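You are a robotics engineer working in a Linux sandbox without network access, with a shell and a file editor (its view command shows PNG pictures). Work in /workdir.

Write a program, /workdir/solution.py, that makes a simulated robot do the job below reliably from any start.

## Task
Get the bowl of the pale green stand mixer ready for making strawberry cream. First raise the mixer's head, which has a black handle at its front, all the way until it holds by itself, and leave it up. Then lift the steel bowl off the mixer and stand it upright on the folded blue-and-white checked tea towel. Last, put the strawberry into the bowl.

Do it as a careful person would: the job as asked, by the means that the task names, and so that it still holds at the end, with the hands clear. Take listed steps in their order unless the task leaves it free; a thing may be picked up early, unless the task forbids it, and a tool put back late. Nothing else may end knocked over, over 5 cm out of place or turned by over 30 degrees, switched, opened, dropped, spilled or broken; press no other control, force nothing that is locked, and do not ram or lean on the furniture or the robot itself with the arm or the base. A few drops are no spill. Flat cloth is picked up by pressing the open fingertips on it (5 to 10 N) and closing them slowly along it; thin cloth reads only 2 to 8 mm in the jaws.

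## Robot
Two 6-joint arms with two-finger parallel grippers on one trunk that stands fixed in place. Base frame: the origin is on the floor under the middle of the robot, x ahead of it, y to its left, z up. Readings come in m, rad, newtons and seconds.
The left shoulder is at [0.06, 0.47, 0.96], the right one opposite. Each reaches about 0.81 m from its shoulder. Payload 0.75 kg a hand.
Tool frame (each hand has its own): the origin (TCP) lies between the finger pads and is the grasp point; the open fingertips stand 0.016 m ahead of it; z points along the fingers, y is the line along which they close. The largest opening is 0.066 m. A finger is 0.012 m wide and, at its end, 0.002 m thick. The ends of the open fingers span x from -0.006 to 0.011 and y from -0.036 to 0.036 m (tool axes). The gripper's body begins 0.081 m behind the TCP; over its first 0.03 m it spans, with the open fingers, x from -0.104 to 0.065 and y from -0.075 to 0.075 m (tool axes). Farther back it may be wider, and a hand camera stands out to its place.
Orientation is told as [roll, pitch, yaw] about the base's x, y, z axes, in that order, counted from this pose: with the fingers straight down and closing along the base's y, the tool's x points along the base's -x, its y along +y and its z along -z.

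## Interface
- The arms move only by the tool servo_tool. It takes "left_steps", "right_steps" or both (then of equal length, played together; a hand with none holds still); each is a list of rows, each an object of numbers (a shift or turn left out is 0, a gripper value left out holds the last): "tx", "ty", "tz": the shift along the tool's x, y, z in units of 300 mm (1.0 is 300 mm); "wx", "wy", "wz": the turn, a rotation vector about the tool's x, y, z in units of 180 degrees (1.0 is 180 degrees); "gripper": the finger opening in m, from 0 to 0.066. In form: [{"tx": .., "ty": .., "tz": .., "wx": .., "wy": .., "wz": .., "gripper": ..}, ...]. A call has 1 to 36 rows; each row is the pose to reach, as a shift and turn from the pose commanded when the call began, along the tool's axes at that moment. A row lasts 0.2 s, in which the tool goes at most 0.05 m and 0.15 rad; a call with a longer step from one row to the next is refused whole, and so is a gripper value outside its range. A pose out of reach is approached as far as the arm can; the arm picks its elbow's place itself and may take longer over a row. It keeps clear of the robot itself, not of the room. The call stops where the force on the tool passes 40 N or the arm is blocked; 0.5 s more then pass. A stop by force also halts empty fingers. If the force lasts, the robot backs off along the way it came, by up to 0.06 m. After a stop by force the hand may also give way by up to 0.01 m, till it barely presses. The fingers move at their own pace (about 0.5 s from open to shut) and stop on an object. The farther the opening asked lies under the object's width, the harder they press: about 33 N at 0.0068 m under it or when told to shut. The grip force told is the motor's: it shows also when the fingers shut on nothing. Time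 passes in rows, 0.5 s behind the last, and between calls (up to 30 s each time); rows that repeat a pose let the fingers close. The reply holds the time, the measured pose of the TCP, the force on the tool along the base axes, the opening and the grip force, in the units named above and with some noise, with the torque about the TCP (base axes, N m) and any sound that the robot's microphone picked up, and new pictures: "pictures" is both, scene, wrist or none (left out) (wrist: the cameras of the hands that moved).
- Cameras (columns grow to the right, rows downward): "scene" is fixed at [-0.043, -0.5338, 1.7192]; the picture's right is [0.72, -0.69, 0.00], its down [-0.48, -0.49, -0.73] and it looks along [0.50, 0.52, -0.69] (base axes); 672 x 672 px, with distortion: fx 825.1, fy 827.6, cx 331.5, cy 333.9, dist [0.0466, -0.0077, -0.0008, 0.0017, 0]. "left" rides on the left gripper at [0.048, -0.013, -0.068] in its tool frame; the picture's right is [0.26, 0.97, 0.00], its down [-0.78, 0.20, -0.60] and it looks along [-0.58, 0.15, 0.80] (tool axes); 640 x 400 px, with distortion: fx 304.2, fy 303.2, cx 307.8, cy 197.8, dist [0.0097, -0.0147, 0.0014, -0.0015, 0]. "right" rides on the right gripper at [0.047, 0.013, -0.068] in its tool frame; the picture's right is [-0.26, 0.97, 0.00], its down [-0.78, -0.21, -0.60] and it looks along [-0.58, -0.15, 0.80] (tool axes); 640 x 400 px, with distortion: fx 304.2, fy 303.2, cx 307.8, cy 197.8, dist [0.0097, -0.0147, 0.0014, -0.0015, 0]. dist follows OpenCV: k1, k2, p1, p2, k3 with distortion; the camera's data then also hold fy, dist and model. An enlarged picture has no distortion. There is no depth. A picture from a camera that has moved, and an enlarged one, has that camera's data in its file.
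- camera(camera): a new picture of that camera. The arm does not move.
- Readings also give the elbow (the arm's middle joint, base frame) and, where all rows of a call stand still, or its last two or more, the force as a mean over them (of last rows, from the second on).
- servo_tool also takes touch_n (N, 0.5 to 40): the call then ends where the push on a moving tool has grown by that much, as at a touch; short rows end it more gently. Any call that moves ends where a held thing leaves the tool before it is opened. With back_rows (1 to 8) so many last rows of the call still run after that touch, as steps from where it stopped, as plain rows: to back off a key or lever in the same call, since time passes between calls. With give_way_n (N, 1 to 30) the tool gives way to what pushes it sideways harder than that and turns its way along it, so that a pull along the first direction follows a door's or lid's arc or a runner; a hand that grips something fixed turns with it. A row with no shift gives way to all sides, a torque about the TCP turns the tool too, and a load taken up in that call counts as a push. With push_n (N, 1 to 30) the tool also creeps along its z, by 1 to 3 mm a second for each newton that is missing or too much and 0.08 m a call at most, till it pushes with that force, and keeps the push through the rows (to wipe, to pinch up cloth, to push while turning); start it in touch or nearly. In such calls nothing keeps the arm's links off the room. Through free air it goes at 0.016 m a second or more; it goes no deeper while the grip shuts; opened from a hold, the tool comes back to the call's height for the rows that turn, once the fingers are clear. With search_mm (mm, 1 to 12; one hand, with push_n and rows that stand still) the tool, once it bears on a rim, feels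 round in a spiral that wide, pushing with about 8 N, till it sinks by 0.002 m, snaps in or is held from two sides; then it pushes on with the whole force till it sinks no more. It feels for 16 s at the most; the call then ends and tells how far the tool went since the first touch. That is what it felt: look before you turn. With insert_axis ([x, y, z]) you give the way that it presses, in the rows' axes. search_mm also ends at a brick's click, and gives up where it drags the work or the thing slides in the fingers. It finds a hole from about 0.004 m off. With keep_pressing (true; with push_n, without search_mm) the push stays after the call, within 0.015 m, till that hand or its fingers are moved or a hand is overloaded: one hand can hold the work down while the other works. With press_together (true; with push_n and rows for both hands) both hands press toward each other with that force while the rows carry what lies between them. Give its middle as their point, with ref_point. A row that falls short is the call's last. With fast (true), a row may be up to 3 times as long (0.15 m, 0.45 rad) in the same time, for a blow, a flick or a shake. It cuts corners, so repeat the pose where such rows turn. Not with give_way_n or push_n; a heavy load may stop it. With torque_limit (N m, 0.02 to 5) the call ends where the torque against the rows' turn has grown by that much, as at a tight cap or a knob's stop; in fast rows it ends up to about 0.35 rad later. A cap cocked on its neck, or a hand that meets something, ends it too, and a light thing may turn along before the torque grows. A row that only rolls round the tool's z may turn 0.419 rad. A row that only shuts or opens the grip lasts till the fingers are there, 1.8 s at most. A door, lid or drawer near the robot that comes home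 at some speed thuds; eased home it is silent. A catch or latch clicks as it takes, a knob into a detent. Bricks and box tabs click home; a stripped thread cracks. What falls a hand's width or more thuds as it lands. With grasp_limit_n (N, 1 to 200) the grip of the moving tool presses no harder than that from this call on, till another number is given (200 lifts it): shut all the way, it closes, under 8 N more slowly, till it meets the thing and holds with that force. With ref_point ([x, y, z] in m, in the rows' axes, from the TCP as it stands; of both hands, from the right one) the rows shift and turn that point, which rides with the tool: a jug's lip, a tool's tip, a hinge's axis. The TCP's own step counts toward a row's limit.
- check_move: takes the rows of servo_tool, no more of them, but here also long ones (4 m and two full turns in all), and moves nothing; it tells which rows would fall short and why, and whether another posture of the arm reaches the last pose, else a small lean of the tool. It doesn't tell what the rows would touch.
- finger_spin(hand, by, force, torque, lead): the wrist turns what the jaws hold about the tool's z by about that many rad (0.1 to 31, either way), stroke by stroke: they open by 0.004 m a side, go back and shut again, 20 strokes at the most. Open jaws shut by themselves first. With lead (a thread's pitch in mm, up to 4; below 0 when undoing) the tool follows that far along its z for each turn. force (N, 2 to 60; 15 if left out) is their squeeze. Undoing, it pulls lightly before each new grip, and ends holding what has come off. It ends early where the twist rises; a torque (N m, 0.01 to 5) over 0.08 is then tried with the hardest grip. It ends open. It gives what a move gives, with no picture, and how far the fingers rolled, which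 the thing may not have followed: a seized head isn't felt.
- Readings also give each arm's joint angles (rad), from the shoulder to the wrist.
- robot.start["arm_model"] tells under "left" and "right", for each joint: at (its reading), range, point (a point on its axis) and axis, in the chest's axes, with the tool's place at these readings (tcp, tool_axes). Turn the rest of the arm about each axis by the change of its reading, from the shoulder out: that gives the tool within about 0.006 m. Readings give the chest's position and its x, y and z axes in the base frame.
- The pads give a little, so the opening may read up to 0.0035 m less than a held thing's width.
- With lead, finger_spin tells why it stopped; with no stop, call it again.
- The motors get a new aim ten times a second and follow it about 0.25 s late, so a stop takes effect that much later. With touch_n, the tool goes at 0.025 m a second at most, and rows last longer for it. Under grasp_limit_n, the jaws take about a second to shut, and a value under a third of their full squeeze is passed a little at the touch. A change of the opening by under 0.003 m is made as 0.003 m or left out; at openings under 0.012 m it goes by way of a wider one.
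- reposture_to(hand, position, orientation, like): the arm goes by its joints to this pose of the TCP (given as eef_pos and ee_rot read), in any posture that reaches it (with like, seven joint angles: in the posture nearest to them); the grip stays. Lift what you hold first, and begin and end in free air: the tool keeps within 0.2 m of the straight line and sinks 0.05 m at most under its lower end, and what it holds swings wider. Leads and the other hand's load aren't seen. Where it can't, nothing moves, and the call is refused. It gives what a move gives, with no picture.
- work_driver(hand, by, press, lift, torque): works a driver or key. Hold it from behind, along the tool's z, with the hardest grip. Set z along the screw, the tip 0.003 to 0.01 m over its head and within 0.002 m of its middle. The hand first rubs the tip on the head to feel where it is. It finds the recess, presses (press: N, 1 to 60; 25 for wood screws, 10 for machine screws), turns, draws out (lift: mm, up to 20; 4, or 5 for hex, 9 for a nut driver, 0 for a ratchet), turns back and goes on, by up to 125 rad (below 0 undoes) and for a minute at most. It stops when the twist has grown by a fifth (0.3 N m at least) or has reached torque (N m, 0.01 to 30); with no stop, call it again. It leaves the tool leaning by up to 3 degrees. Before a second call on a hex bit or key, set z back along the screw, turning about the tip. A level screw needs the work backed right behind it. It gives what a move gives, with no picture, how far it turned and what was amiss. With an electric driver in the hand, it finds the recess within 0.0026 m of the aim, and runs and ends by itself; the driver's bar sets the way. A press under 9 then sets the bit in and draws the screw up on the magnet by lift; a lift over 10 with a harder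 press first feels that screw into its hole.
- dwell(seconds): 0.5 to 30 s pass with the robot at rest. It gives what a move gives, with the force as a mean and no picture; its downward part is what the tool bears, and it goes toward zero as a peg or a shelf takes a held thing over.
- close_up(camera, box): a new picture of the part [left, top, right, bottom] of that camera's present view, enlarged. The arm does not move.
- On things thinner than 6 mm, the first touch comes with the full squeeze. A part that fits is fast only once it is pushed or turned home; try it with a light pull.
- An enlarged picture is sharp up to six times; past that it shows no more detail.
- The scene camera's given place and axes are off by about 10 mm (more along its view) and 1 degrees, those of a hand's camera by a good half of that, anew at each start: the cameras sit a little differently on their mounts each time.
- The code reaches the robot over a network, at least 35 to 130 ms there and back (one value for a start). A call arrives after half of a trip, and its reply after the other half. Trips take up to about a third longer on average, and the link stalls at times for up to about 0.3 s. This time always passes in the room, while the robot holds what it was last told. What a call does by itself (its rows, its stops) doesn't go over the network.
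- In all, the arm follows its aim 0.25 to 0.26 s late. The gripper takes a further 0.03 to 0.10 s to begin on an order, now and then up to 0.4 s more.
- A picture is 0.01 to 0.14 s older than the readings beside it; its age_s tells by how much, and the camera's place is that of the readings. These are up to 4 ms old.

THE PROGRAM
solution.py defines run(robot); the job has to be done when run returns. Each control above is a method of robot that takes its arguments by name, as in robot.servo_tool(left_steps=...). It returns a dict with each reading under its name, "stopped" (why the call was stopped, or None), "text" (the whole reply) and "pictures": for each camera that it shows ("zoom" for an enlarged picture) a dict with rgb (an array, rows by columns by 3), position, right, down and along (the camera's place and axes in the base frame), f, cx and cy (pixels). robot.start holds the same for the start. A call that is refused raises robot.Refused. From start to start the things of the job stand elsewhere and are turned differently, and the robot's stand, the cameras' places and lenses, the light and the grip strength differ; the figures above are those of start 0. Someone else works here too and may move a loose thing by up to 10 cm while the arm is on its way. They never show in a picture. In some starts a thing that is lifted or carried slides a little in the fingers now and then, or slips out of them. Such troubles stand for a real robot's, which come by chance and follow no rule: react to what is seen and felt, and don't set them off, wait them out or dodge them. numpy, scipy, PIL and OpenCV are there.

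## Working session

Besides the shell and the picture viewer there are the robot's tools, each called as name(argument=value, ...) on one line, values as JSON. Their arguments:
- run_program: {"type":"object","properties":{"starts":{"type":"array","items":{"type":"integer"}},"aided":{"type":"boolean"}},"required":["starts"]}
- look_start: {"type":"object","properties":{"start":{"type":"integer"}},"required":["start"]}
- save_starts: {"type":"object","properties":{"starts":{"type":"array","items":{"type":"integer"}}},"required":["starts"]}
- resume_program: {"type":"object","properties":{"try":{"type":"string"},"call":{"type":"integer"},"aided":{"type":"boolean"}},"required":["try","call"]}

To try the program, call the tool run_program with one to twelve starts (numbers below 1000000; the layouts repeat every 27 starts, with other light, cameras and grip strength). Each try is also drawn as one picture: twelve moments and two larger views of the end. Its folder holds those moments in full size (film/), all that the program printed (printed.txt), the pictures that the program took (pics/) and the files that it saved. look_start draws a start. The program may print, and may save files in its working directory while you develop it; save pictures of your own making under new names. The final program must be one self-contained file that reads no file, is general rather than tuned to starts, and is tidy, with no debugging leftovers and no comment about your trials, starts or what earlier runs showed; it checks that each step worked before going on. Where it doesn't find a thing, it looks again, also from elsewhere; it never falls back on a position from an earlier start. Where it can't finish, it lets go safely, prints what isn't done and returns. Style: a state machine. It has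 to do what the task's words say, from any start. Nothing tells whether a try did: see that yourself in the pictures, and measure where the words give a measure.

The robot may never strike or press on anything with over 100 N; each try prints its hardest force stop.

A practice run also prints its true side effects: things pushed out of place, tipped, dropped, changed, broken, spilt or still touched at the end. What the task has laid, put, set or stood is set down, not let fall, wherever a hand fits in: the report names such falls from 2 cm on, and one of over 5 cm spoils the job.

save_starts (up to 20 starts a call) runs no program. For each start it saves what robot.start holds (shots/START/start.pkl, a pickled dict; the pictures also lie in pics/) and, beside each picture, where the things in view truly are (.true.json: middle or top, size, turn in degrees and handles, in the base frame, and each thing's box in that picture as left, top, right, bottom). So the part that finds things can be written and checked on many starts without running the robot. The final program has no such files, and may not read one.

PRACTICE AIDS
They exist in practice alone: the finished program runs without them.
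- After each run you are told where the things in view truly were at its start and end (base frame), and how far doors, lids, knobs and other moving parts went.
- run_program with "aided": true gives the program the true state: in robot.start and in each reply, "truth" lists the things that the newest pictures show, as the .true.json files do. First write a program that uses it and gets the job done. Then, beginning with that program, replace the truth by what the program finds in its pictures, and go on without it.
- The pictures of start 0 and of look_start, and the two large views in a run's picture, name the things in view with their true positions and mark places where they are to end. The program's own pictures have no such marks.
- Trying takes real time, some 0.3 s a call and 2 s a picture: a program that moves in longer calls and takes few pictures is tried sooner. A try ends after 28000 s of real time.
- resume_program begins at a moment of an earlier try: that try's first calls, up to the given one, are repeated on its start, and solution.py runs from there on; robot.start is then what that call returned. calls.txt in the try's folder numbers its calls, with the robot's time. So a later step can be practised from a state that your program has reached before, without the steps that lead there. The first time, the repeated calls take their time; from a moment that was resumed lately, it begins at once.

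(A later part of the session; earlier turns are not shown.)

```bash
cd /workdir/dev && cat c_view.py d_arm.py
```

```text
# ---------------------------------------------------------------- pictures


def camera_pose(picture):
    return pose(picture["position"], np.column_stack([picture[k] for k in ("right", "down", "along")]))


class View:
    """A picture seen from a camera pose, with the pixels marked that the robot's own parts hide."""

    def __init__(self, picture, camera, occluders=()):
        self.camera, self.eye = camera, camera[:3, 3]
        self.focal = np.array([picture["f"], picture.get("fy", picture["f"])])
        self.centre = np.array([picture["cx"], picture["cy"]])
        self.distortion = np.array(picture.get("dist", np.zeros(5)), float)
        r, g, b = cv2.split(cv2.GaussianBlur(np.asarray(picture["rgb"], np.float32), (0, 0), 0.7))
        self.maps = {"green": 8 * (g - 0.77 * r - 0.23 * b) / (g + 25), "dark": -np.sqrt(g) / 4,
                     "blue": 1.5 * np.log((b + 20) / (r + 20)), "red": np.log((r + 15) / (np.maximum(g, b) + 15))}
        self.gradients = {}
        self.hidden = np.zeros(g.shape, np.uint8)
        for points in occluders:
            points = points[(points - self.eye) @ camera[:3, 2] > 0.004]
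            if len(points) > 2:
                cv2.fillConvexPoly(self.hidden, cv2.convexHull(self.project(points).astype(np.int32)), 1)
        self.hidden = cv2.dilate(self.hidden, np.ones((9, 9)))

    def seen_from(self, camera):
        other = copy.copy(self)
        other.camera, other.eye = camera, camera[:3, 3]
        return other

    def moved(self, x, centre):
        """The same picture, its camera shifted by x[:3] and turned by x[3:] about a centre."""
        return self.seen_from(nudged(pose(centre), x) @ shifted(self.camera, -centre))

    def project(self, points):
        local = (np.asarray(points) - self.eye) @ self.camera[:3, :3]
        x, y = np.moveaxis(local[..., :2] / np.maximum(local[..., 2:], 1e-3), -1, 0)
        k1, k2, p1, p2 = self.distortion[:4]
        r = x * x + y * y
        bent = np.stack([x * (k1 * r + k2 * r * r) + 2 * p1 * x * y + p2 * (r + 2 * x * x),
                         y * (k1 * r + k2 * r * r) + 2 * p2 * x * y + p1 * (r + 2 * y * y)], -1)
        return (np.stack([x, y], -1) + bent * (r < 2.5)[..., None]) * self.focal + self.centre

    def rays(self, pixels):
        matrix = np.array([[self.focal[0], 0, self.centre[0]], [0, self.focal[1], self.centre[1]], [0, 0, 1]])
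        flat = cv2.undistortPoints(np.asarray(pixels, float).reshape(-1, 1, 2), matrix, self.distortion)
        rays = np.insert(flat.reshape(-1, 2), 2, 1.0, axis=1) @ self.camera[:3, :3].T
        return rays / norm(rays, axis=1, keepdims=True)

    def at_height(self, pixels, z):
        rays = self.rays(pixels)
        return self.eye + rays * ((z - self.eye[2]) / np.minimum(rays[:, 2], -1e-3))[:, None]

    def shows(self, points, border=0):
        """Whether each point falls inside the picture and beside the fingers, or within a border of it."""
        u, v = self.project(points).T
        height, width = self.hidden.shape
        inside = (np.minimum(u, v) > 3 - border) & (u < width - 4 + border) & (v < height - 4 + border)
        hidden = self.hidden[np.clip(v, 0, height - 1).astype(int), np.clip(u, 0, width - 1).astype(int)]
        return inside & ((points - self.eye) @ self.camera[:3, 2] > 0.015) & ((hidden == 0) | (border > 0))

    def normals(self, rows):
        """An outline's outward normals in the picture."""
        pixels = self.project(rows[:, 0])
        along, outward = (self.project(rows[:, 0] + 1e-4 * rows[:, k]) - pixels for k in (1, 2))
        normals = along[:, ::-1] * [1, -1]
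        return normals * (np.where((outward * normals).sum(1) < 0, -1, 1) / (norm(normals, axis=1) + 1e-12))[:, None]

    def gradient(self, name, blur):
        """A map's blurred gradient, scaled so that an edge gives its contrast. Hidden pixels are left out."""
        if (name, blur) not in self.gradients:
            seen = cv2.erode(1 - self.hidden, np.ones((3, 3))).astype(np.float32)
            self.gradients[name, blur] = [
                cv2.GaussianBlur(cv2.Sobel(self.maps[name], -1, dx, 1 - dx) * seen, (0, 0), blur) * blur * 0.31
                for dx in (1, 0)]
        return self.gradients[name, blur]

    def edge_score(self, cue, pixels, normals, blur):
        """How well an outline lies on edges, for many placings of it (pixels: points, 2, placings).

        The cue names the map that is higher inside the outline; "any" takes a step in either direction.
        """
        u, v = pixels[:, 0].astype(np.float32), pixels[:, 1].astype(np.float32)

        def step(name):
            gx, gy = (cv2.remap(g, u, v, cv2.INTER_LINEAR) for g in self.gradient(name, blur))
            return -gx * normals[:, :1] - gy * normals[:, 1:]

        contrast = np.hypot(step("dark"), step("blue")) if cue == "any" else np.maximum(step(cue), 0)
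        hidden = cv2.remap(self.hidden, u, v, cv2.INTER_NEAREST, borderValue=1)
        return np.where(hidden, 0.3, firmness(0.6 * contrast)).sum(0)

    def edge_contrast(self, cue, pixels, normals, reach):
        """Contrast of an edge on each normal, for offsets from -reach to reach in half pixels."""
        half = 3 if cue == "any" else 5
        offsets = np.arange(-2 * reach - half, 2 * reach + half + 1) / 2
        u, v = np.moveaxis(pixels[:, None] + normals[:, None] * offsets[:, None], -1, 0).astype(np.float32)
        kernel = np.r_[1:half + 1, 0, -half:0][None] / (half * (half + 1) / 2)

        def step(name):
            line = cv2.remap(self.maps[name], u, v, cv2.INTER_LINEAR, borderMode=cv2.BORDER_REPLICATE)
            return cv2.filter2D(line, -1, kernel)[:, half:-half]

        contrast = 2 * np.hypot(step("dark"), step("blue")) if cue == "any" else np.maximum(step(cue), 0)
        return contrast * (cv2.remap(self.hidden, u, v, cv2.INTER_NEAREST, borderValue=1)[:, half:-half] == 0)


def firmness(contrast):
    """How surely a step of that contrast is an edge, from 0 to 1."""
    return contrast * contrast / (contrast * contrast + 0.09)


class Fit:
    """Moves a view's camera so that known outlines fall on the picture's edges.

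    outlines(view) gives {name: (cue, rows of point, direction, outward)}. The camera may move by
    spread @ z, z being about unit size, with turns taken about centre. Afterwards x is that move, view the
    moved view and found[name] the number of outline points that lie on an edge, out of tried[name].
    """

    def __init__(self, view, outlines, spread, centre):
        self.start, self.outlines, self.spread, self.centre = view, outlines, spread, centre
        self.z = np.zeros(spread.shape[1])
        self.knowledge = np.zeros((len(self.z), len(self.z)))
        self.found, self.tried = {}, {}
        chance = np.random.default_rng(0)
        reach = 130
        while reach > 9:
            reach = 0.4 * self.search(reach, chance)
        for reach in (6, 4, 3, 3):
            self.refine(reach)
        self.x = spread @ self.z
        self.view = view.moved(self.x, centre)

    def linearise(self, border):
        """For each outline: its name, cue, pixels, their outward normals and how z shifts them."""
        view = self.start.moved(self.spread @ self.z, self.centre)
        others = [self.start.moved(self.spread @ (self.z + d), self.centre) for d in np.eye(len(self.z)) * 1e-3]
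        parts = []
        for name, (cue, rows) in self.outlines(view).items():
            self.found[name] = self.tried[name] = 0
            rows = rows[view.shows(rows[:, 0], border)]
            if len(rows):
                points = rows[:, 0]
                pixels = view.project(points)
                shifts = np.stack([(v.project(points) - pixels) * 1e3 for v in others], -1)
                parts.append((name, cue, pixels, view.normals(rows), shifts))
        return parts

    def search(self, reach, chance):
        """Coarse step: samples camera moves and narrows in on those that put most outline on edges."""
        parts = self.linearise(int(reach / 2))
        if not parts:
            return 0
        shifts = np.vstack([part[4] for part in parts])
        moment = np.einsum("nak,nal->kl", shifts, shifts) / len(shifts)
        reach = min(reach, 3 * np.sqrt(np.linalg.eigvalsh(moment)[-1]))
        blur = max(1.5, reach / 10)
        mean = np.zeros(len(self.z))
        cover = inv(0.5 * np.eye(len(mean)) + moment / (0.6 * reach) ** 2)
        for count in (2500, 800, 500, 500):
            steps = np.vstack([mean, chance.multivariate_normal(mean, cover, count)])
            score = sum(self.start.edge_score(cue, pixels[..., None] + shift @ steps.T, normals, blur)
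                        for _, cue, pixels, normals, shift in parts)
            best = steps[np.argsort(0.004 * ((steps + self.z) ** 2).sum(1) - score / len(shifts))[:20]]
            mean, cover = best[0], np.atleast_2d(np.cov(best.T)) + 0.05 * cover
        self.z = self.z + mean
        return reach

    def refine(self, reach):
        """Fine step: robust least squares on the nearest edges."""
        parts = self.linearise(0)
        if not parts:
            return
        names = np.concatenate([[part[0]] * len(part[2]) for part in parts])
        contrast = np.vstack([self.start.edge_contrast(cue, pixels, normals, reach)
                              for _, cue, pixels, normals, _ in parts])
        slope = np.vstack([np.einsum("na,nak->nk", normals, shifts) for *_, normals, shifts in parts])
        offsets = np.arange(-2 * reach, 2 * reach + 1) / 2
        peak = contrast.max(1)
        near = np.abs(offsets - offsets[(contrast * (1 - 0.04 * np.abs(offsets))).argmax(1)][:, None]) <= 2
        weight = near * np.maximum(contrast - 0.6 * peak[:, None], 0) + 1e-9
        miss, sure = weight @ offsets / weight.sum(1), firmness(peak)
        step = np.zeros(len(self.z))
        for _ in range(4):
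            trust = 0.06 * sure * (sure > 0.3) / (1 + ((miss - slope @ step) / (reach / 3)) ** 2)
            self.knowledge = slope.T @ (slope * trust[:, None])
            step = np.linalg.solve(self.knowledge + np.eye(len(step)), slope.T @ (trust * miss) - self.z)
        self.z = self.z + step
        on_edge = (sure > 0.4) & (np.abs(miss - slope @ step) < 1.8)
        for name in self.found:
            self.found[name], self.tried[name] = int(on_edge[names == name].sum()), int((names == name).sum())

    def carry(self, thing):
        """Where a thing is if it has moved, and not the camera."""
        return self.start.camera @ inv(self.view.camera) @ thing

    def holds(self, name, least, share=0.5):
        """Whether enough of an outline, or with None of all of them, lies on edges."""
        names = [n for n in self.found if name in (n, None)]
        return sum(self.found[n] for n in names) >= max(least, share * sum(self.tried[n] for n in names))


# ---------------------------------------------------------------- the arms

UPPER_ARM, FOREARM, HAND_LENGTH, ELBOW_OFFSET = 0.3059, 0.3, 0.2, 0.196
JOINT_LOW = np.array([-2.93, -1.7, 0.4, -2.93, -1.72, -2.93])
JOINT_HIGH = np.array([2.93, 1.12, 2.98, 2.93, 2.08, 2.93])
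DEAD_BAND = np.array([0.003, 0.014, 0.007, 0.003, 0.005, 0.003])
LINK_RADIUS = 0.035


class Trouble(Exception):
    """A step did not work out."""


def linkage(q):
    """Elbow, wrist and tool pose for six joint angles, counted from the shoulder."""
    swivel = about_z(q[0])
    forearm = swivel @ about_y(q[1] + q[2])
    elbow = swivel @ about_y(q[1] + ELBOW_OFFSET)[:, 2] * UPPER_ARM
    wrist = elbow + forearm[:, 2] * FOREARM
    axes = forearm @ about_z(q[3]) @ about_y(q[4]) @ about_z(q[5])
    return elbow, wrist, pose(wrist + axes[:, 2] * HAND_LENGTH, axes)


def postures(tool):
    """The joint angles that put the tool at a pose counted from the shoulder."""
    wrist = tool[:3, 3] - tool[:3, 2] * HAND_LENGTH
    cosine = (wrist @ wrist - UPPER_ARM ** 2 - FOREARM ** 2) / (2 * UPPER_ARM * FOREARM)
    if abs(cosine) > 1:
        return []
    bend = np.arccos(cosine)
    lean = np.arctan2(norm(wrist[:2]), wrist[2]) - np.arctan2(FOREARM * np.sin(bend), UPPER_ARM + FOREARM * cosine)
    m = (about_z(azimuth(wrist)) @ about_y(lean + bend)).T @ tool[:3, :3]
    options = [np.array([azimuth(wrist), lean - ELBOW_OFFSET, bend + ELBOW_OFFSET, azimuth(s * m[:, 2]),
                         s * np.arccos(np.clip(m[2, 2], -1, 1)), np.arctan2(s * m[2, 1], -s * m[2, 0])])
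               for s in (1, -1)]
    return [q for q in options if (q > JOINT_LOW).all() and (q < JOINT_HIGH).all()]


class Arm:
    """One arm. Joint angles are the true ones and poses lie in the mixer's frame, as far as both are known."""

    def __init__(self, robot, side, estimate):
        self.robot, self.side, self.estimate = robot, side, estimate
        self.shoulder = np.add(robot.start["chest position"], robot.start["arm_model"][side]["point"][1])
        self.read(robot.start)
        self.rest = self.reading.copy()
        self.mount = inv(pose(self.shoulder) @ linkage(self.reading)[2]) @ camera_pose(robot.start["pictures"][side])
        self.calibrated = False
        self.aim = self.reading.copy()
        self.sag = np.zeros(6)
        self.load = np.zeros(6)

    def read(self, reply):
        self.reading = np.delete(reply[self.side + "_joint angles"], 2)
        if self.side == "left":
            self.reading *= [-1, 1, 1, -1, 1, -1]
        self.opening = reply[self.side + "_width"]

    @property
    def joints(self):
        return self.reading + self.estimate[self.side]

    @property
    def root(self):
        return self.estimate.base @ pose(self.shoulder)

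    @property
    def tool(self):
        return self.tool_at(self.joints)

    def tool_at(self, q):
        return self.root @ linkage(q)[2]

    def parts(self, q):
        """The tool pose and the centre line of the links."""
        elbow, wrist, tool = linkage(q)
        line = np.vstack([np.linspace(0.5 * elbow, elbow, 4), np.linspace(elbow, wrist, 8)[1:]])
        return self.root @ tool, placed(self.root, line)

    def silhouettes(self):
        """Point sets whose hulls cover the arm."""
        tool, line = self.parts(self.joints)
        box = lattice(*[(-LINK_RADIUS, LINK_RADIUS)] * 3, 1)
        return [np.vstack([line[a] + box, line[b] + box]) for a, b in ((0, 3), (3, -1))] + [
            placed(tool, HAND_BODY), placed(tool, fingers(self.opening).reshape(-1, 3))]

    def postures(self, tool):
        return postures(inv(self.root) @ tool)

    def trace(self, tools, q):
        """Joint angles for a run of nearby poses, going on from q; None if the arm cannot follow them."""
        path = []
        for tool in tools:
            nearest = min(self.postures(tool), key=lambda option: np.abs(option - q).sum(), default=None)
            if nearest is None or np.abs(nearest - q).max() > 0.9:
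                return None
            path.append(nearest)
            q = nearest
        return path

    def command(self, rows, **options):
        try:
            reply = self.robot.servo_tool(**{self.side + "_steps": rows}, **options)
        except self.robot.Refused as refusal:
            raise Trouble(f"the {self.side} arm refused a move: {refusal}")
        self.read(reply)
        return reply

    def aims_for(self, path):
        """Motor aims for a path, each joint led through its friction's dead band, and each joint's last way."""
        offset = self.estimate[self.side]
        last, turning_point = self.reading, self.reading.copy()
        lead, way, aims = self.aim - self.reading, np.zeros(6), [self.aim]
        for goal in np.asarray(path) - offset:
            for q in np.linspace(last, goal, int(np.abs(goal - last).max() / 0.02) + 2)[1:]:
                moving = (np.abs(q - turning_point) > 0.0025) | ((q - turning_point) * way > 0)
                way = np.where(moving, np.sign(q - turning_point), way)
                turning_point = np.where(moving, q, turning_point)
                aim = q + np.where(way == 0, lead, self.sag + self.load + DEAD_BAND * way)
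                aims += list(np.linspace(aims[-1], aim, 5)[1:])
            last = goal
        return aims, way

    def follow(self, aims, pace):
        """Plays motor aims as rows of servo_tool; False if the move was stopped."""
        tools = [linkage(aim)[2] for aim in aims]
        steps = [np.r_[norm(gap(a, b).reshape(2, 3), axis=1) / [0.036, 0.11], np.abs(q - p) / 0.14].max()
                 for a, b, p, q in zip(tools, tools[1:], aims, aims[1:])]
        length = np.cumsum([0] + steps) / pace
        marks = np.searchsorted(length, np.linspace(0, length[-1], int(length[-1]) + 2)[1:])
        origin = tools[0]
        for first in range(0, len(marks), 36):
            part = marks[first:first + 36]
            rows = [gap(pose(), inv(origin) @ tools[mark]) / np.repeat([0.3, np.pi], 3) for mark in part]
            reply = self.command([dict(zip(("tx", "ty", "tz", "wx", "wy", "wz"), row.tolist())) for row in rows])
            self.aim, origin = aims[part[-1]], tools[part[-1]]
            if reply["stopped"]:
                self.aim = self.reading.copy()
                return False
        return True

    def play(self, path, pace=1.0, loaded=False):
        """Moves through a list of joint angles and notes the sag, or the load; False if the move was stopped."""
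        aims, way = self.aims_for(path)
        if not self.follow(aims, pace):
            return False
        lead = self.aim - self.reading - self.sag - self.load
        if np.abs(lead).max() > 0.15:
            self.aim = min(postures(linkage(self.aim)[2]), key=lambda q: np.abs(q - self.reading).sum(), default=self.aim)
            return True
        surplus = lead - np.where(way == 0, np.clip(lead, -DEAD_BAND, DEAD_BAND), DEAD_BAND * way)
        if loaded:
            self.load = self.load + surplus
        else:
            self.sag = self.sag + surplus
        return True

    def unload(self):
        """Stops bearing on what the hand holds."""
        self.load = np.zeros(6)
        self.follow(list(np.linspace(self.aim, self.reading + self.sag, 12)), 0.4)

    def grip(self, opening, **options):
        self.command([{"gripper": opening}] * 3, **options)
```

```bash
cd /workdir/dev && cat e_world.py
```

```text
# ---------------------------------------------------------------- what is known


class Estimate:
    """A Kalman filter for the mixer's place and for how far the joint readings and the cameras are off."""

    JOINTS = [0.025] * 3 + [0.045] * 3
    HAND_CAMERA = [0.0055] * 3 + [0.007] * 3
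    SPREADS = {"left": JOINTS, "right": JOINTS, "left camera": HAND_CAMERA, "right camera": HAND_CAMERA,
               "scene camera": [0.009, 0.009, 0.012] + [0.012] * 3, "mixer": [0.02] * 3 + [0, 0, 0.07]}

    def __init__(self):
        self.slices = {name: slice(6 * k, 6 * k + 6) for k, name in enumerate(self.SPREADS)}
        self.x = np.zeros(6 * len(self.slices))
        self.cover = np.diag(np.ravel(list(self.SPREADS.values())) ** 2)
        self.guess_mixer(pose())

    def __getitem__(self, name):
        return self.x[self.slices[name]]

    def guess_mixer(self, mixer):
        self.mixer, self.base = mixer, inv(mixer)

    def loosen(self, name, share):
        part = self.slices[name]
        self.cover[part, part] += np.diag(np.multiply(self.SPREADS[name], share) ** 2)

    def with_error(self, name, camera):
        return camera @ nudged(pose(), self[name + " camera"])

    def varied(self, change):
        other = copy.copy(self)
        other.x = self.x + change
        other.base = inv(nudged(self.mixer, other["mixer"]))
        return other

    def fit(self, view, camera, outlines, noise):
        """Fits outlines to a view whose pose is camera(estimate); gives the fit and the estimate after it."""
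        start = camera(self)
        slope = np.column_stack([gap(start, camera(self.varied(d))) for d in np.eye(len(self.x)) * 1e-4]) * 1e4
        before = slope @ self.cover @ slope.T + np.diag(np.repeat(noise, 3) ** 2)
        spread = np.linalg.cholesky(before)
        fit = Fit(view.seen_from(start), outlines, spread, start[:3, 3])
        after = spread @ inv(fit.knowledge + np.eye(6)) @ spread.T
        gain = self.cover @ slope.T @ inv(before)
        result = self.varied(gain @ fit.x)
        result.cover = self.cover - gain @ (before - after) @ gain.T
        return fit, result

    def adopt(self, other):
        self.__dict__.update(other.__dict__)


class World:
    """Where the things are, in the mixer's frame."""

    def __init__(self):
        self.column, self.foot = Solid(COLUMN), Solid(FOOT)
        self.set_head(0.0)
        self.set_bowl(pose(SEAT))
        self.towel = self.berry = None

    def set_head(self, angle):
        self.angle, self.head_pose = angle, pose(axes=about_y(-angle))
        rod = np.vstack([HANDLE + d * HANDLE_RADIUS for d in np.vstack([np.eye(3), -np.eye(3)])])
        self.head, self.hub, self.beater, self.handle = (
            Solid(placed(self.head_pose, points)) for points in (HEAD, HUB, BEATER, rod))

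    def set_bowl(self, rim):
        self.bowl, self.bowl_hull = rim, Solid(placed(rim, BOWL))

    def in_sight(self, eye, points, but=None):
        solids = [s for s in (self.head, self.hub, self.column, self.foot, self.bowl_hull) if s is not but]
        return ~np.any([solid.hides(eye, points, -0.003) for solid in solids], 0)

    def outlines(self, *names):
        """A function that gives the named things' visible outlines for a view."""
        def for_view(view):
            eye, result = view.eye, {}
            for name in names:
                if name == "head":
                    cue, rows = "green", self.head.outline(eye, 0.006)
                elif name == "handle":
                    cue, rows = "dark", tube_outline(placed(self.head_pose, HANDLE), HANDLE_RADIUS, eye, 0.005)
                elif name == "foot":
                    cue, rows = "blue", self.foot.outline(eye, 0.025)
                elif name == "towel":
                    cue, rows = "blue", Solid(placed(self.towel, TOWEL)).outline(eye, 0.008)
                else:
                    cue, rows = "any", circle_outline(self.bowl, BOWL_RADIUS)
                result[name] = cue, rows[self.in_sight(eye, rows[:, 0])]
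            return result
        return for_view

    def clearance(self, points, bowl=True, handle=True):
        """How far each point is from the nearest thing."""
        solids = [self.head, self.hub, self.beater, self.column, self.foot] + [self.handle] * handle
        distances = [solid.distance(points) for solid in solids] + [points[:, 2] - TABLE]
        if bowl:
            local = placed(inv(self.bowl), points)
            section = np.column_stack([norm(local[:, :2], axis=1), local[:, 2]])[:, None] - BOWL_WALL[:-1]
            pieces = np.diff(BOWL_WALL, axis=0)
            along = np.clip((section * pieces).sum(2) / (pieces * pieces).sum(1), 0, 1)
            distances.append(norm(section - along[..., None] * pieces, axis=2).min(1))
        return np.min(distances, 0)


# ---------------------------------------------------------------- finding things


def blobs(mask, least):
    """The pixels of each patch of a mask that has at least that many, the largest first."""
    count, labels, stats, _ = cv2.connectedComponentsWithStats(mask.astype(np.uint8))
    order = [k for k in 1 + np.argsort(-stats[1:, 4]) if stats[k, 4] >= least]
    return [np.argwhere(labels == k)[:, ::-1] for k in order[:8]]


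def mixer_guesses(view, world):
    """Likely poses of the shut mixer, in the frame of the view's camera."""
    green = cv2.GaussianBlur(view.maps["green"], (0, 0), 2)
    level = (np.median(green) + 2 * np.percentile(green, 98.5)) / 3
    hinge_height = USUAL_TABLE_HEIGHT - TABLE
    outlines = world.outlines("head", "handle", "rim", "foot")
    shifts = lattice((-0.15, 0.15), (-0.08, 0.08), (0, 0), 0.01)
    guesses = []
    for pixels in blobs(green > level, 1200)[:2]:
        middle = view.at_height([pixels.mean(0)], hinge_height + 0.07)[0] * FLAT + UP * hinge_height
        blur = round(0.006 * view.focal[0] / norm(middle - view.eye)) + 1
        for yaw in np.arange(0, 360, 10) * DEG:
            mixer = pose(middle - 0.12 * heading(yaw), about_z(yaw))
            local = view.seen_from(inv(mixer) @ view.camera)
            score = np.zeros(len(shifts))
            for cue, rows in outlines(local).values():
                if len(rows):
                    spots = local.project(rows[:, :1] + shifts).swapaxes(1, 2)
                    score += local.edge_score(cue, spots, local.normals(rows), blur) - 0.3 * len(rows)
            guesses.append((score.max(), mixer @ pose(shifts[score.argmax()])))
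    guesses = [mixer for _, mixer in sorted(guesses, key=lambda guess: -guess[0])]
    return guesses[:4] + [mixer for mixer in guesses[4:] if mixer[:3, 0] @ guesses[0][:3, 0] < 0][:2]


def find_towel(view, world):
    """The towel's pose, or None. A square is matched to the checks in a plan view of the table."""
    cell, span = 0.004, 0.8
    grid = lattice((-span, span), (-span, span), (TABLE + 0.012, TABLE + 0.012), cell + 1e-9)
    side = round(np.sqrt(len(grid)))
    u, v = view.project(grid).astype(np.float32).T.reshape(2, side, side)
    blue, dark = (cv2.remap(view.maps[name], u, v, cv2.INTER_LINEAR) for name in ("blue", "dark"))
    seen = view.shows(grid, 1)
    seen[seen] = world.in_sight(view.eye, grid[seen])
    seen, uncovered = seen.reshape(side, side), view.shows(grid).reshape(side, side)
    texture = cv2.blur(np.abs(blue - cv2.blur(blue, (7, 7))), (5, 5))
    checks = seen & (cv2.dilate(blue * seen, np.ones((5, 5))) > 0.25) & (texture > 0.1) & (cv2.blur(dark, (5, 5)) < -1.9)
    votes = np.where(checks, 1, -1.0 * (seen & uncovered)).astype(np.float32)
    best = (0.25 * (TOWEL_SIDE / cell) ** 2, None)
    offsets = lattice((-0.12, 0.12), (-0.12, 0.12), (0, 0), cell + 1e-9)
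    for yaw in np.arange(0, 90, 7.5) * DEG:
        square = np.abs(offsets @ about_z(yaw)).max(1) < TOWEL_SIDE / 2
        score = cv2.filter2D(votes, -1, square.reshape(round(np.sqrt(len(square))), -1).astype(np.float32))
        if score.max() > best[0]:
            best = (score.max(), pose(grid[score.argmax()] * FLAT + UP * TABLE, about_z(yaw)))
    if best[1] is None:
        return None
    trial = copy.copy(world)
    trial.towel = best[1]
    spread = np.diag([0.008, 0.008, 0, 0, 0, 0.08])[:, [0, 1, 5]]
    fit = Fit(view, trial.outlines("towel"), spread, trial.towel[:3, 3])
    if fit.holds("towel", 20, 0.4):
        return fit.carry(trial.towel)
    return trial.towel if best[0] > 0.7 * (TOWEL_SIDE / cell) ** 2 else None


def berry_sightings(view):
    """For each round red patch: the ray to its middle and its distance, were it the strawberry."""
    sightings = []
    for pixels in blobs(view.maps["red"] > 0.75, 30):
        rays = view.rays(cv2.convexHull(pixels.astype(np.int32))[:, 0])
        ray = unit(rays.mean(0))
        across = tool_axes(ray, view.camera[:3, 0])
        flat = (rays @ across)[:, :2].astype(np.float32) * 1000
        (x, y), radius = cv2.minEnclosingCircle(flat)
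        area = cv2.contourArea(flat)
        if area > 1.3 * radius ** 2:
            sightings.append((unit(across @ [x, y, 1000]), 1000 * BERRY_RADIUS / np.sqrt(area / np.pi)))
    return sightings


def find_berry(view, world, floor=TABLE):
    """The middle of the strawberry, lying on a level at that height, or None."""
    for ray, distance in berry_sightings(view):
        length = (floor + 0.45 * BERRY_HEIGHT - view.eye[2]) / min(ray[2], -1e-3)
        if 0.75 < distance / length < 1.4:
            return view.eye + length * ray
    return None
```

```bash
cd /workdir/dev && cat f_plan.py g_job.py
```

```text
# ---------------------------------------------------------------- planning

FULL_STRETCH = 0.598
FINGER_SPLAY, WALL_SLOPE = 5.5 * DEG, 3 * DEG
JOINT_COST = np.array([2, 2, 1.5, 0.7, 0.7, 0.4])


def between(a, b, pitch=0.012):
    """Poses on the straight way from a to b, without a."""
    step = gap(a, b)
    count = int(max(norm(step[:3]), 0.2 * norm(step[3:])) / pitch) + 1
    return [nudged(a, step * (k + 1) / count) for k in range(count)]


def along(tools, pitch=0.012):
    return [tools[0]] + [tool for a, b in zip(tools, tools[1:]) for tool in between(a, b, pitch)]


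def backed(tool, distance):
    return shifted(tool, -distance * tool[:3, 2])


def overreach(arm, tool):
    """How far a pose lies beyond the arm's reach; negative within it."""
    return norm(backed(tool, HAND_LENGTH)[:3, 3] - arm.root[:3, 3]) - FULL_STRETCH


def within_reach(arm, tool):
    outward = unit(backed(tool, HAND_LENGTH)[:3, 3] - arm.root[:3, 3])
    return shifted(tool, -max(overreach(arm, tool), 0) * outward)


def travel(a, b):
    return np.abs(a - b) @ JOINT_COST


class HandleGrip:
    """A hold on the head's handle: on its bar from the front, or on its corner from the side."""

    def __init__(self, arm, side, first, last, flip):
        self.arm, self.side, self.first, self.last, self.flip = arm, side, first, last, flip
        self.point = np.array([0.297, 0.029 * side, 0.056] if side else [0.302, 0, 0.056])

    def tool(self, angle):
        head = about_y(-angle)
        point = head @ self.point
        slant = self.first + (self.last - self.first) * angle / HEAD_TRAVEL
        if self.side:
            axes = head @ tool_axes([-np.sin(slant), -self.side * np.cos(slant), 0], self.flip * UP)
        else:
            pointing = unit((point - self.arm.root[:3, 3]) * FLAT) * np.cos(slant) + UP * np.sin(slant)
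            axes = tool_axes(pointing, self.flip * np.cross(pointing, [0, 1, 0]))
        return pose(point, axes)

    def arc(self, start, end):
        angles = np.linspace(start, end, int(abs(end - start) / (2.5 * DEG)) + 2)
        return [within_reach(self.arm, self.tool(angle)) for angle in angles]


class RimGrip:
    """A pinch on the bowl's wall at a bearing, the hand tilted along the rim."""

    DEPTH = 0.048

    def __init__(self, arm, bearing, tilt, flip):
        self.arm, self.bearing, self.tilt, self.flip = arm, bearing, tilt, flip
        self.depth = self.DEPTH * np.cos(tilt) ** 0.5

    def tool(self, bowl, rise=0.0, lean=0.0, out=0.0):
        """The pose of the pinch, or one on the way to it: higher, leaning outward, farther out."""
        radial = heading(self.bearing)
        tangent = np.cross(UP, radial)
        upward = UP * np.cos(WALL_SLOPE + lean) + radial * np.sin(WALL_SLOPE + lean)
        normal = np.cross(tangent, upward)
        back = (upward * np.cos(self.tilt) + tangent * np.sin(self.tilt)) * np.cos(FINGER_SPLAY) + normal * np.sin(FINGER_SPLAY)
        crossing = radial * (BOWL_RADIUS + out) - tangent * np.tan(self.tilt) * self.depth / 2
        tip = crossing - upward * (self.depth - rise)
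        return bowl @ pose(tip + 0.016 * back, tool_axes(-back, self.flip * normal))


class Planner:
    def __init__(self, world, arms):
        self.world, self.arms = world, arms
        self.chance = np.random.default_rng(0)

    def hand_room(self, tool, opening=OPEN, world=None, **touching):
        """The hand's least distance from the things; the fingers may touch what is named as False."""
        world = world or self.world
        tips = placed(tool, fingers(opening).reshape(-1, 3))
        return min(world.clearance(placed(tool, HAND_BODY)).min(), world.clearance(tips, **touching).min())

    def room(self, arm, q, opening=OPEN, world=None, **touching):
        """The same for the whole arm, which also keeps off the other arm and the robot's stand."""
        tool, line = arm.parts(q)
        other = next(a for a in self.arms.values() if a is not arm)
        other_tool, other_line = other.parts(other.joints)
        mine = np.vstack([line, placed(tool, HAND_BODY[::7]), tool[:3, 3]])
        theirs = np.vstack([other_line, placed(other_tool, HAND_BODY[::7]), other_tool[:3, 3]])
        apart = norm(mine[:, None] - theirs, axis=2).min() - 2 * LINK_RADIUS
        local = placed(inv(arm.root), mine[4:])
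        off_stand = np.maximum(local[:, 0] - 0.13, local[:, 2] + 0.1).min()
        links = (world or self.world).clearance(line).min() - LINK_RADIUS
        return min(self.hand_room(tool, opening, world, **touching), links, apart, off_stand)

    def route(self, arm, goal, margin=0.04):
        """Joint angles that lead to the goal through free air, or None."""
        start = arm.joints
        ends = [(q, self.room(arm, q, arm.opening)) for q in (start, goal)]

        def free(a, b):
            steps = np.linspace(a, b, int(travel(a, b) / 0.12) + 3)[1:-1]
            for q in self.chance.permutation(steps):
                needed = min(margin, *[room - 0.004 + 0.03 * travel(q, end) for end, room in ends])
                if self.room(arm, q, arm.opening) < needed:
                    return False
            return True

        if free(start, goal):
            return [goal]
        stray = np.array([0.3, 0.35, 0.35, 0.4, 0.5, 0.4])
        ways = [[start + (goal - start) * share + self.chance.normal(size=6) * stray * self.chance.uniform(0.2, 1.5)
                 for share in shares] for shares in [(0.5,), (0.2,), (0.8,), (0.1, 0.9), (0, 1)] * 150]
        ways = [way + [goal] for way in ways if (np.array(way) > JOINT_LOW).all() and (np.array(way) < JOINT_HIGH).all()]
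        for way in sorted(ways, key=lambda way: sum(map(travel, [start] + way, way))):
            if all(self.room(arm, q, arm.opening) > margin for q in way[:-1]) and all(map(free, [start] + way, way)):
                return way
        return None

    def viewpoints(self, arm, target, distance, slopes=(35, 50, 65, 80), margin=0.07):
        """Joint angles from which the hand's camera has the target between the fingers, the nearest first."""
        ray = unit([0, -0.25, 1])
        sight = tool_axes(ray, np.array([0.0, 1, 0]))
        options = []
        for bearing, slope, roll in itertools.product(range(0, 360, 20), slopes, range(0, 360, 30)):
            outward = heading(bearing * DEG) * np.cos(slope * DEG) + UP * np.sin(slope * DEG)
            axes = tool_axes(-outward, heading(bearing * DEG + np.pi / 2)) @ about_z(roll * DEG) @ sight.T
            options += arm.postures(pose(target + distance * outward, axes) @ inv(arm.mount))
        for q in sorted(options, key=lambda q: travel(q, arm.joints) + 3 * max(0.4 - abs(q[4]), 0)):
            if self.room(arm, q) > margin:
                yield q

    def handle_grip(self):
        """The best hold for raising the head from where it is, with the posture to start from."""
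        worlds = [copy.copy(self.world) for _ in range(4)]
        for world, angle in zip(worlds, np.linspace(self.world.angle, HEAD_TRAVEL, 4)):
            world.set_head(angle)
        styles = [(0, first, last) for first in (-30, -15, 0) for last in range(-30, 25, 5) if last >= first]
        styles += [(side, slant, slant) for side in (1, -1) for slant in (10, 15, 20, 25, 30)]
        best = (-np.inf, None, None)
        for arm, (side, first, last), flip in itertools.product(self.arms.values(), styles, (1, -1)):
            grip = HandleGrip(arm, side, first * DEG, last * DEG, flip)
            tools = [grip.tool(world.angle) for world in worlds]
            beyond = max(overreach(arm, tool) for tool in tools)
            if beyond > 0.012 or (not side and max(abs(tool[1, 2]) for tool in tools) > 0.6):
                continue
            room = min(self.hand_room(tools[0], 0.04, handle=False),
                       *[self.hand_room(tool, 0.02, world, handle=False) for tool, world in zip(tools, worlds)])
            for q in arm.postures(backed(tools[0], 0.09)):
                path = arm.trace(tools[:1] + grip.arc(self.world.angle, HEAD_TRAVEL), q)
                if path is not None:
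                    score = (min(room, 0.012) - 0.5 * max(beyond + 0.02, 0) - 0.004 * abs(side)
                             - 0.0005 * (travel(arm.joints, q) + sum(map(travel, path, path[1:]))))
                    best = max(best, (score, grip, q), key=lambda option: option[0])
        return best[1:]


# ---------------------------------------------------------------- the job


class Job:
    """A state machine: each state is a method that gives the next state."""

    def __init__(self, robot):
        self.robot = robot
        self.estimate, self.world = Estimate(), World()
        self.arms = {side: Arm(robot, side, self.estimate) for side in ("left", "right")}
        self.planner = Planner(self.world, self.arms)
        self.scene = None

    # Looking

    def picture(self, name):
        reply = self.robot.camera(camera=name)
        return reply["pictures"][name]

    def view(self, name, picture=None):
        """A view through a camera, and that camera's pose as a function of the estimate."""
        picture = picture or self.picture(name)
        given = camera_pose(picture)
        occluders = [points for side, arm in self.arms.items() if side != name for points in arm.silhouettes()]
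        if name == "scene":
            def camera(estimate):
                return estimate.base @ estimate.with_error(name, given)
        else:
            arm = self.arms[name]
            reading, root = arm.reading, pose(arm.shoulder)
            mount = inv(root @ linkage(reading)[2]) @ given
            occluders += list(placed(arm.tool, fingers(arm.opening, FINGER_WEDGE)))

            def camera(estimate):
                return estimate.base @ root @ linkage(reading + estimate[name])[2] @ estimate.with_error(name, mount)
        return View(picture, camera(self.estimate), occluders), camera

    def calibrate_camera(self, arm, picture):
        """Finds how a hand's camera sits on its mount from where it sees the fingers."""
        wedges = [Solid(points) for points in fingers(arm.opening, FINGER_WEDGE)]

        def outlines(view):
            rows = np.vstack([wedge.outline(view.eye, 0.002) for wedge in wedges])
            return {"fingers": ("any", rows[rows[:, 0, 2] > -0.03])}

        fit, after = self.estimate.fit(View(picture, arm.mount), lambda estimate: estimate.with_error(arm.side, arm.mount),
                                       outlines, (0.0005, 0.002))
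        arm.calibrated = fit.holds("fingers", 40, 0.75)
        if arm.calibrated:
            self.estimate.adopt(after)

    def look(self, name, things=None, picture=None):
        """Takes a picture and corrects the estimate by the known things in it; gives the view and if that worked."""
        picture = picture or self.picture(name)
        if name != "scene":
            if not self.arms[name].calibrated:
                self.calibrate_camera(self.arms[name], picture)
            self.estimate.loosen(name, 0.1)
        view, camera = self.view(name, picture)
        outlines = self.world.outlines(*(things or ("head", "handle", "rim", "foot")))
        fit, after = self.estimate.fit(view, camera, outlines, (0.001, 0.002 if name == "scene" else 0.004))
        self.last_fit = fit
        if not fit.holds(None, 25, 0.55):
            return view, False
        self.estimate.adopt(after)
        return fit.view, True

    def locate_mixer(self, name, picture=None):
        picture = picture or self.picture(name)
        self.estimate.guess_mixer(pose())
        view, camera = self.view(name, picture)
        options = []
        for guess in mixer_guesses(view, self.world):
            self.estimate.guess_mixer(guess)
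            options.append(self.estimate.fit(view, camera, self.world.outlines("head", "handle", "rim", "foot"), (0.001, 0.002)))
        options = [option for option in options if option[0].holds("head", 40, 0.6) and option[0].holds("rim", 15, 0.65)]
        if not options:
            self.estimate.guess_mixer(pose())
            return False
        fit, after = max(options, key=lambda option: sum(option[0].found.values()))
        self.estimate.adopt(after)
        self.world.towel, self.world.berry = find_towel(fit.view, self.world), find_berry(fit.view, self.world)
        return True

    def head_angle(self, view):
        """The head's angle as a view shows it, or None."""
        options = []
        for angle in np.arange(0, 55, 10) * DEG:
            trial = copy.copy(self.world)
            trial.set_head(angle)
            fit = Fit(view, trial.outlines("head", "handle"), np.array([[0, 0, 0, 0, 0.06, 0]]).T, np.zeros(3))
            if fit.holds("head", 25, 0.5):
                options.append((fit.found["head"] / (fit.tried["head"] + 20), angle + fit.x[4]))
        return max(options)[1] if options else None

    # Moving

    def settle(self, arm, goal, tolerance=0.003, **options):
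        """Takes up what the soft joints have fallen short of a goal."""
        for _ in range(3):
            if norm(gap(arm.tool, arm.tool_at(goal)) * np.repeat([1, 0.1], 3)) < tolerance:
                return
            arm.play([goal], **options)

    def go(self, arm, goal, margin=0.04):
        """Goes to a posture through free air."""
        for _ in range(3):
            way = self.planner.route(arm, goal, margin)
            if way is None:
                raise Trouble(f"the {arm.side} arm has no free way")
            if arm.play(way) and np.abs(arm.joints - goal).max() < 0.15:
                return
        raise Trouble(f"the {arm.side} arm does not get through")

    def slide(self, arm, tools, pace=0.5, tolerance=0.003, **options):
        """Follows a run of poses that begins about where the hand is."""
        path = arm.trace([within_reach(arm, tool) for tool in along(tools)], arm.joints)
        if path is None:
            raise Trouble(f"the {arm.side} arm cannot follow its way")
        if not arm.play(path[1:] or path, pace, **options):
            raise Trouble(f"the {arm.side} arm was stopped")
        self.settle(arm, path[-1], tolerance, **options)

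    def inspect(self, arm, target, distance, tries=3, **options):
        """Gives views of a target from one place after another."""
        eyes = []
        for q in self.planner.viewpoints(arm, target, distance, **options):
            eye = (arm.tool_at(q) @ arm.mount)[:3, 3]
            if all(norm(eye - other) > 0.4 * distance for other in eyes) and self.planner.route(arm, q):
                self.go(arm, q)
                yield self.look(arm.side)
                eyes.append(eye)
                if len(eyes) == tries:
                    return

    def get_bearings(self, arm, target):
        """Shows the mixer to a hand's camera, so that this arm knows where it is."""
        if not any(seen for _, seen in self.inspect(arm, target, 0.3, margin=0.09)):
            raise Trouble(f"the {arm.side} hand's camera does not make out the mixer")

    # States

    def find_mixer(self):
        for side, arm in self.arms.items():
            self.calibrate_camera(arm, self.robot.start["pictures"][side])
        if self.locate_mixer("scene", self.robot.start["pictures"]["scene"]):
            return self.grasp_handle
        raise Trouble("the mixer was not found")

    def grasp_handle(self):
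        grip, _ = self.planner.handle_grip()
        if grip is None:
            raise Trouble("no hand reaches the head's handle")
        self.get_bearings(grip.arm, placed(self.world.head_pose, [0.27, 0, 0]))
        grip, start = self.planner.handle_grip()
        if grip is None:
            raise Trouble("no hand reaches the head's handle")
        self.hold, arm, angle = grip, grip.arm, self.world.angle
        self.go(arm, start)
        self.look(arm.side)
        self.slide(arm, [backed(grip.tool(angle), distance) for distance in (0.09, 0.045)])
        self.look(arm.side)
        arm.grip(0.04)
        self.slide(arm, [backed(grip.tool(angle), distance) for distance in (0.045, 0.03)])
        self.slide(arm, [backed(grip.tool(angle), distance) for distance in (0.03, 0)], pace=0.3)
        arm.grip(0.0)
        if not 0.004 < arm.opening < 0.018:
            raise Trouble("the fingers missed the handle")
        return self.raise_head

    def raise_head(self):
        grip, arm = self.hold, self.hold.arm

        def polar(point):
            return np.arctan2(point[2], point[0])

        zero = polar(arm.tool[:3, 3]) - self.world.angle
        angle, stalls = self.world.angle, 0
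        for _ in range(14):
            grip.point = about_y(angle) @ arm.tool[:3, 3]
            path = arm.trace(grip.arc(angle, min(angle + 10 * DEG, HEAD_TRAVEL + 2 * DEG)), arm.joints)
            if path is None:
                break
            arm.play(path[1:], 0.4, loaded=True)
            angle, before = polar(arm.tool[:3, 3]) - zero, angle
            print('angle', angle / DEG)
            stalls += angle - before < 0.7 * DEG and angle > HEAD_TRAVEL - 6 * DEG
            if stalls == 2 or angle > HEAD_TRAVEL + DEG or arm.opening < 0.003:
                break
        self.world.set_head(np.clip(angle, 0, HEAD_TRAVEL))
        return self.release_handle

    def release_handle(self):
        arm = self.hold.arm
        arm.unload()
        arm.grip(0.024)
        self.hold.point = about_y(self.world.angle) @ arm.tool[:3, 3]
        tool = self.hold.tool(self.world.angle)
        self.slide(arm, [tool, backed(tool, 0.04), shifted(backed(tool, 0.09), 0.02 * UP)], tolerance=0.02)
        arm.grip(OPEN)
        return self.check_head

    def check_head(self):
        view, _ = self.view("scene")
        angle = self.head_angle(view)
        print('seen angle', angle and angle / DEG)
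        return None

    def perform(self, state):
        return state()

    def run(self, state):
        while state:
            state = self.perform(state)


def run(robot):
    job = Job(robot)
    job.run(job.find_mixer)
```

```bash
cd /workdir/dev && cat z_dev.py util.py t5.py; cat /workdir/show.sh; ls /workdir /workdir/runs
```

```text
# ================= dev only
import pickle, base64, time as _time, traceback
np.set_printoptions(suppress=True, linewidth=220)
RESUME = None
class Spy:
    def __init__(s, robot): s.r = robot; s.start = robot.start; s.Refused = robot.Refused; s.n = 0; s.truth = {}; s.note(robot.start); s.job = None
    def note(s, r):
        for t in r.get('truth') or []: s.truth[t['name']] = t
    def __getattr__(s, name):
        def call(**kw):
            r = getattr(s.r, name)(**kw); s.n += 1; s.note(r); s.last = r
            if name == 'servo_tool':
                k = 'left' if 'left_steps' in kw else 'right'
                ex = [l[:170] for l in r['text'].split('\n') if l and not l.startswith(('t:', 'left_', 'right_', 'chest', 'right joints', 'left joints', 'stops so'))]
                s.line = f"   #{s.n} t={r['t']:.0f} {k[0]} rows={len(kw[k+'_steps'])} F={r[k+'_wrist_force']} w={r[k+'_width']} g={r[k+'_grasp_force']}" + (f' {ex}' if ex else '')
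            return r
        return call
_command = Arm.command
def command(self, rows, **o):
    r = _command(self, rows, **o); print(self.robot.line, 'p', (self.tool[:3, 3]*1e3).round().astype(int), 'q', self.joints.round(2)); return r
Arm.command = command
class DevJob(Job):
    def true_mixer(s):
        T = s.robot.truth
        if 'stand mixer head' not in T: return None
        H = T['stand mixer head']; return pose(H['pivot'], about_z(azimuth(np.cross(UP, H['axis']))))
    def draw(s, picture, view, outl, tag=''):
        im = (255*(picture['rgb'][..., ::-1]/255.)**.75).astype(np.uint8).copy()
        im[view.hidden > 0] = im[view.hidden > 0]*0.85+[30, 0, 0]
        for name, (cue, rows) in outl.items():
            if len(rows):
                for p in view.project(rows[view.shows(rows[:, 0]), 0]): cv2.circle(im, tuple((p*8).astype(int)), 9, {'green': (0, 0, 255), 'dark': (0, 255, 255), 'any': (0, 255, 0), 'blue': (255, 0, 255)}[cue], -1, cv2.LINE_AA, 3)
        cv2.putText(im, f'{s.robot.n} {tag}', (4, 16), 0, 0.6, (0, 255, 255), 2); cv2.imwrite(f'fit_{s.robot.n:03d}.jpg', im)
    def picture(s, name):
        s.pic = Job.picture(s, name); return s.pic
    def look(s, name, things=None, picture=None):
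        before = {k: a.tool for k, a in s.arms.items()}
        view, ok = Job.look(s, name, things, picture); f = s.last_fit; M = s.true_mixer()
        d = gap(before[name], s.arms[name].tool) if name != 'scene' else f.x
        print(f'  look#{s.robot.n}', name, ok, ' '.join(f'{k}:{f.found[k]}/{f.tried[k]}' for k in f.found), 'shift', (d[:3]*1e3).round(1), np.degrees(d[3:]).round(1), '|z|', norm(f.z).round(1), '' if M is None else 'mixer err '+str((gap(M, inv(s.estimate.base))*1e3).round()[[0, 1, 2, 5]]))
        s.draw(picture or s.pic, f.view, f.outlines(f.view), name); return view, ok
    def dump(s, name):
        D = dict(est={k: getattr(s.estimate, k) for k in ('x', 'cover', 'mixer', 'base')}, world=(s.world.angle, s.world.bowl, s.world.towel, s.world.berry), truth=s.robot.truth, n=s.robot.n,
                 arms={k: {n: v for n, v in a.__dict__.items() if n not in ('robot', 'estimate')} for k, a in s.arms.items()},
                 job={k: v for k, v in s.__dict__.items() if isinstance(v, (int, float, str, bool, list, dict, set, np.ndarray)) and k not in ('arms', 'pic')})
        if isinstance(getattr(s, 'hold', None), (RimGrip, HandleGrip)): D['hold'] = (type(s.hold).__name__, s.hold.arm.side, {k: v for k, v in s.hold.__dict__.items() if k != 'arm'})
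        pickle.dump(D, open(f'state_{s.robot.n:03d}_{name}.pkl', 'wb'))
    def perform(s, state):
        T = s.robot.truth
        print(f'== {state.__name__} call {s.robot.n} cpu {_time.process_time():.0f}', {k[-6:]: (v.get('now'), v['centre'], v.get('tilt')) for k, v in T.items()} if T else ''); s.dump(state.__name__)
        try: return state()
        except Trouble as e: print('   TROUBLE', e); raise
def restore(spy):
    D = pickle.loads(base64.b64decode(RESUME)); s = object.__new__(DevJob); s.robot = spy; s.estimate = Estimate(); s.estimate.__dict__.update(D['est']); s.world = World(); s.__dict__.update(D['job'])
    s.world.set_head(D['world'][0]); s.world.set_bowl(D['world'][1]); s.world.towel, s.world.berry = D['world'][2:]; s.arms = {}; spy.truth = {**D['truth'], **spy.truth}; spy.n = D['n']
    for k, v in D['arms'].items(): a = s.arms[k] = object.__new__(Arm); a.__dict__.update(v); a.robot, a.estimate = spy, s.estimate
    if 'hold' in D: s.hold = object.__new__(globals()[D['hold'][0]]); s.hold.__dict__.update(D['hold'][2]); s.hold.arm = s.arms[D['hold'][1]]
    s.planner = Planner(s.world, s.arms); return s
def run(robot):
    spy = Spy(robot); job = restore(spy) if RESUME else DevJob(spy)
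    try: job.run(getattr(job, FIRST) if RESUME else job.find_mixer)
    except Exception: print(traceback.format_exc())
    job.dump('end')
import json,pickle,glob,sys,time
for f in ('a_base.py','b_shapes.py','c_view.py','d_arm.py','e_world.py','f_plan.py','g_job.py'): exec(compile(open('/workdir/dev/'+f).read(),f,'exec'))
np.set_printoptions(suppress=True,linewidth=200)
def pic(png):
    d=json.load(open(png[:-3]+'json')); d['rgb']=cv2.imread(png)[...,::-1].copy(); return d
def truth_of(s):
    T={x['name']:x for x in json.load(open(f'/workdir/shots/{s if s<40 else s%27}/pics/000_scene.true.json'))['things']}
    return T,pose(T['stand mixer head']['pivot'],about_z(np.radians(T['mixer bowl']['yaw']-90)))
def overlay(d,view,outl,extra=None):
    im=(255*(d['rgb'][...,::-1]/255.)**.75).astype(np.uint8).copy()
    im[view.hidden>0]=im[view.hidden>0]*0.7+[60,0,0]
    for name,(cue,rows) in outl.items():
        if len(rows):
            for p in view.project(rows[view.shows(rows[:,0]),0]): cv2.circle(im,tuple((p*8).astype(int)),9,{'green':(0,0,255),'dark':(0,255,255),'any':(0,255,0),'blue':(255,0,255),'red':(255,255,0)}[cue],-1,cv2.LINE_AA,3)
    if extra: cv2.putText(im,extra,(4,16),0,0.5,(0,255,255))
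    return im
def sheet(ims,cols,w,out='/tmp/a.png'):
    ims=[cv2.resize(i,(w,int(i.shape[0]*w/i.shape[1])),interpolation=cv2.INTER_AREA) for i in ims]; h=max(i.shape[0] for i in ims)
    M=np.zeros((h*((len(ims)+cols-1)//cols),w*cols,3),np.uint8)
    for k,i in enumerate(ims): M[h*(k//cols):h*(k//cols)+i.shape[0],w*(k%cols):w*(k%cols+1)]=i
    cv2.imwrite(out,M)
class Fake:
    class Refused(Exception): pass
    def __init__(s,n): s.start=pickle.load(open(f'/workdir/shots/{n}/start.pkl','rb'))
from util import *
for s in(0,1,2,3,6,11):
    t=time.time(); J=Job(Fake(s)); J.find_mixer(); t1=time.time(); g,q=J.planner.handle_grip(); a=g.arm
    W=copy.copy(J.world); W.set_head(HEAD_TRAVEL); path=a.trace(g.arc(0,HEAD_TRAVEL),q); t2=time.time()
    v=next(J.planner.viewpoints(a,np.array([.27,0,0]),.3,margin=.09)); r=J.planner.route(a,v)
    print(s,[x.calibrated for x in J.arms.values()],a.side,g.side,round(g.first/DEG),round(g.last/DEG),g.flip,q.round(2),path[-1].round(2),'over',round(overreach(a,g.tool(HEAD_TRAVEL)),3),'room',round(J.planner.hand_room(g.tool(0),.04,handle=False),3),round(J.planner.hand_room(g.tool(HEAD_TRAVEL),.02,W,handle=False),3),'view',v.round(2),len(r),round(t1-t,1),round(t2-t1,1),round(time.time()-t2,1))
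#!/bin/bash
sed -E "s/the force on the tool passed its limit at 40 N \(the readings are from after the stop\); the commanded pose is now the measured one/FORCE/; s/, 'beater'.*//; s/\{'r head'.*'r bowl'/{'bowl'/; s/ \((left|right) hand\)//" /workdir/runs/$1/printed.txt | cut -c1-${2:-200}
/workdir:
__pycache__
dev
mont.py
pics
runs
shots
show.sh
solution.py
start0
tab.py

/workdir/runs:
003_start0
003_start2
003_start6
004_start0
005_start11
006_start2
007_start11
008_start0
008_start11
008_start3
009_start1
009_start11
009_start2
```

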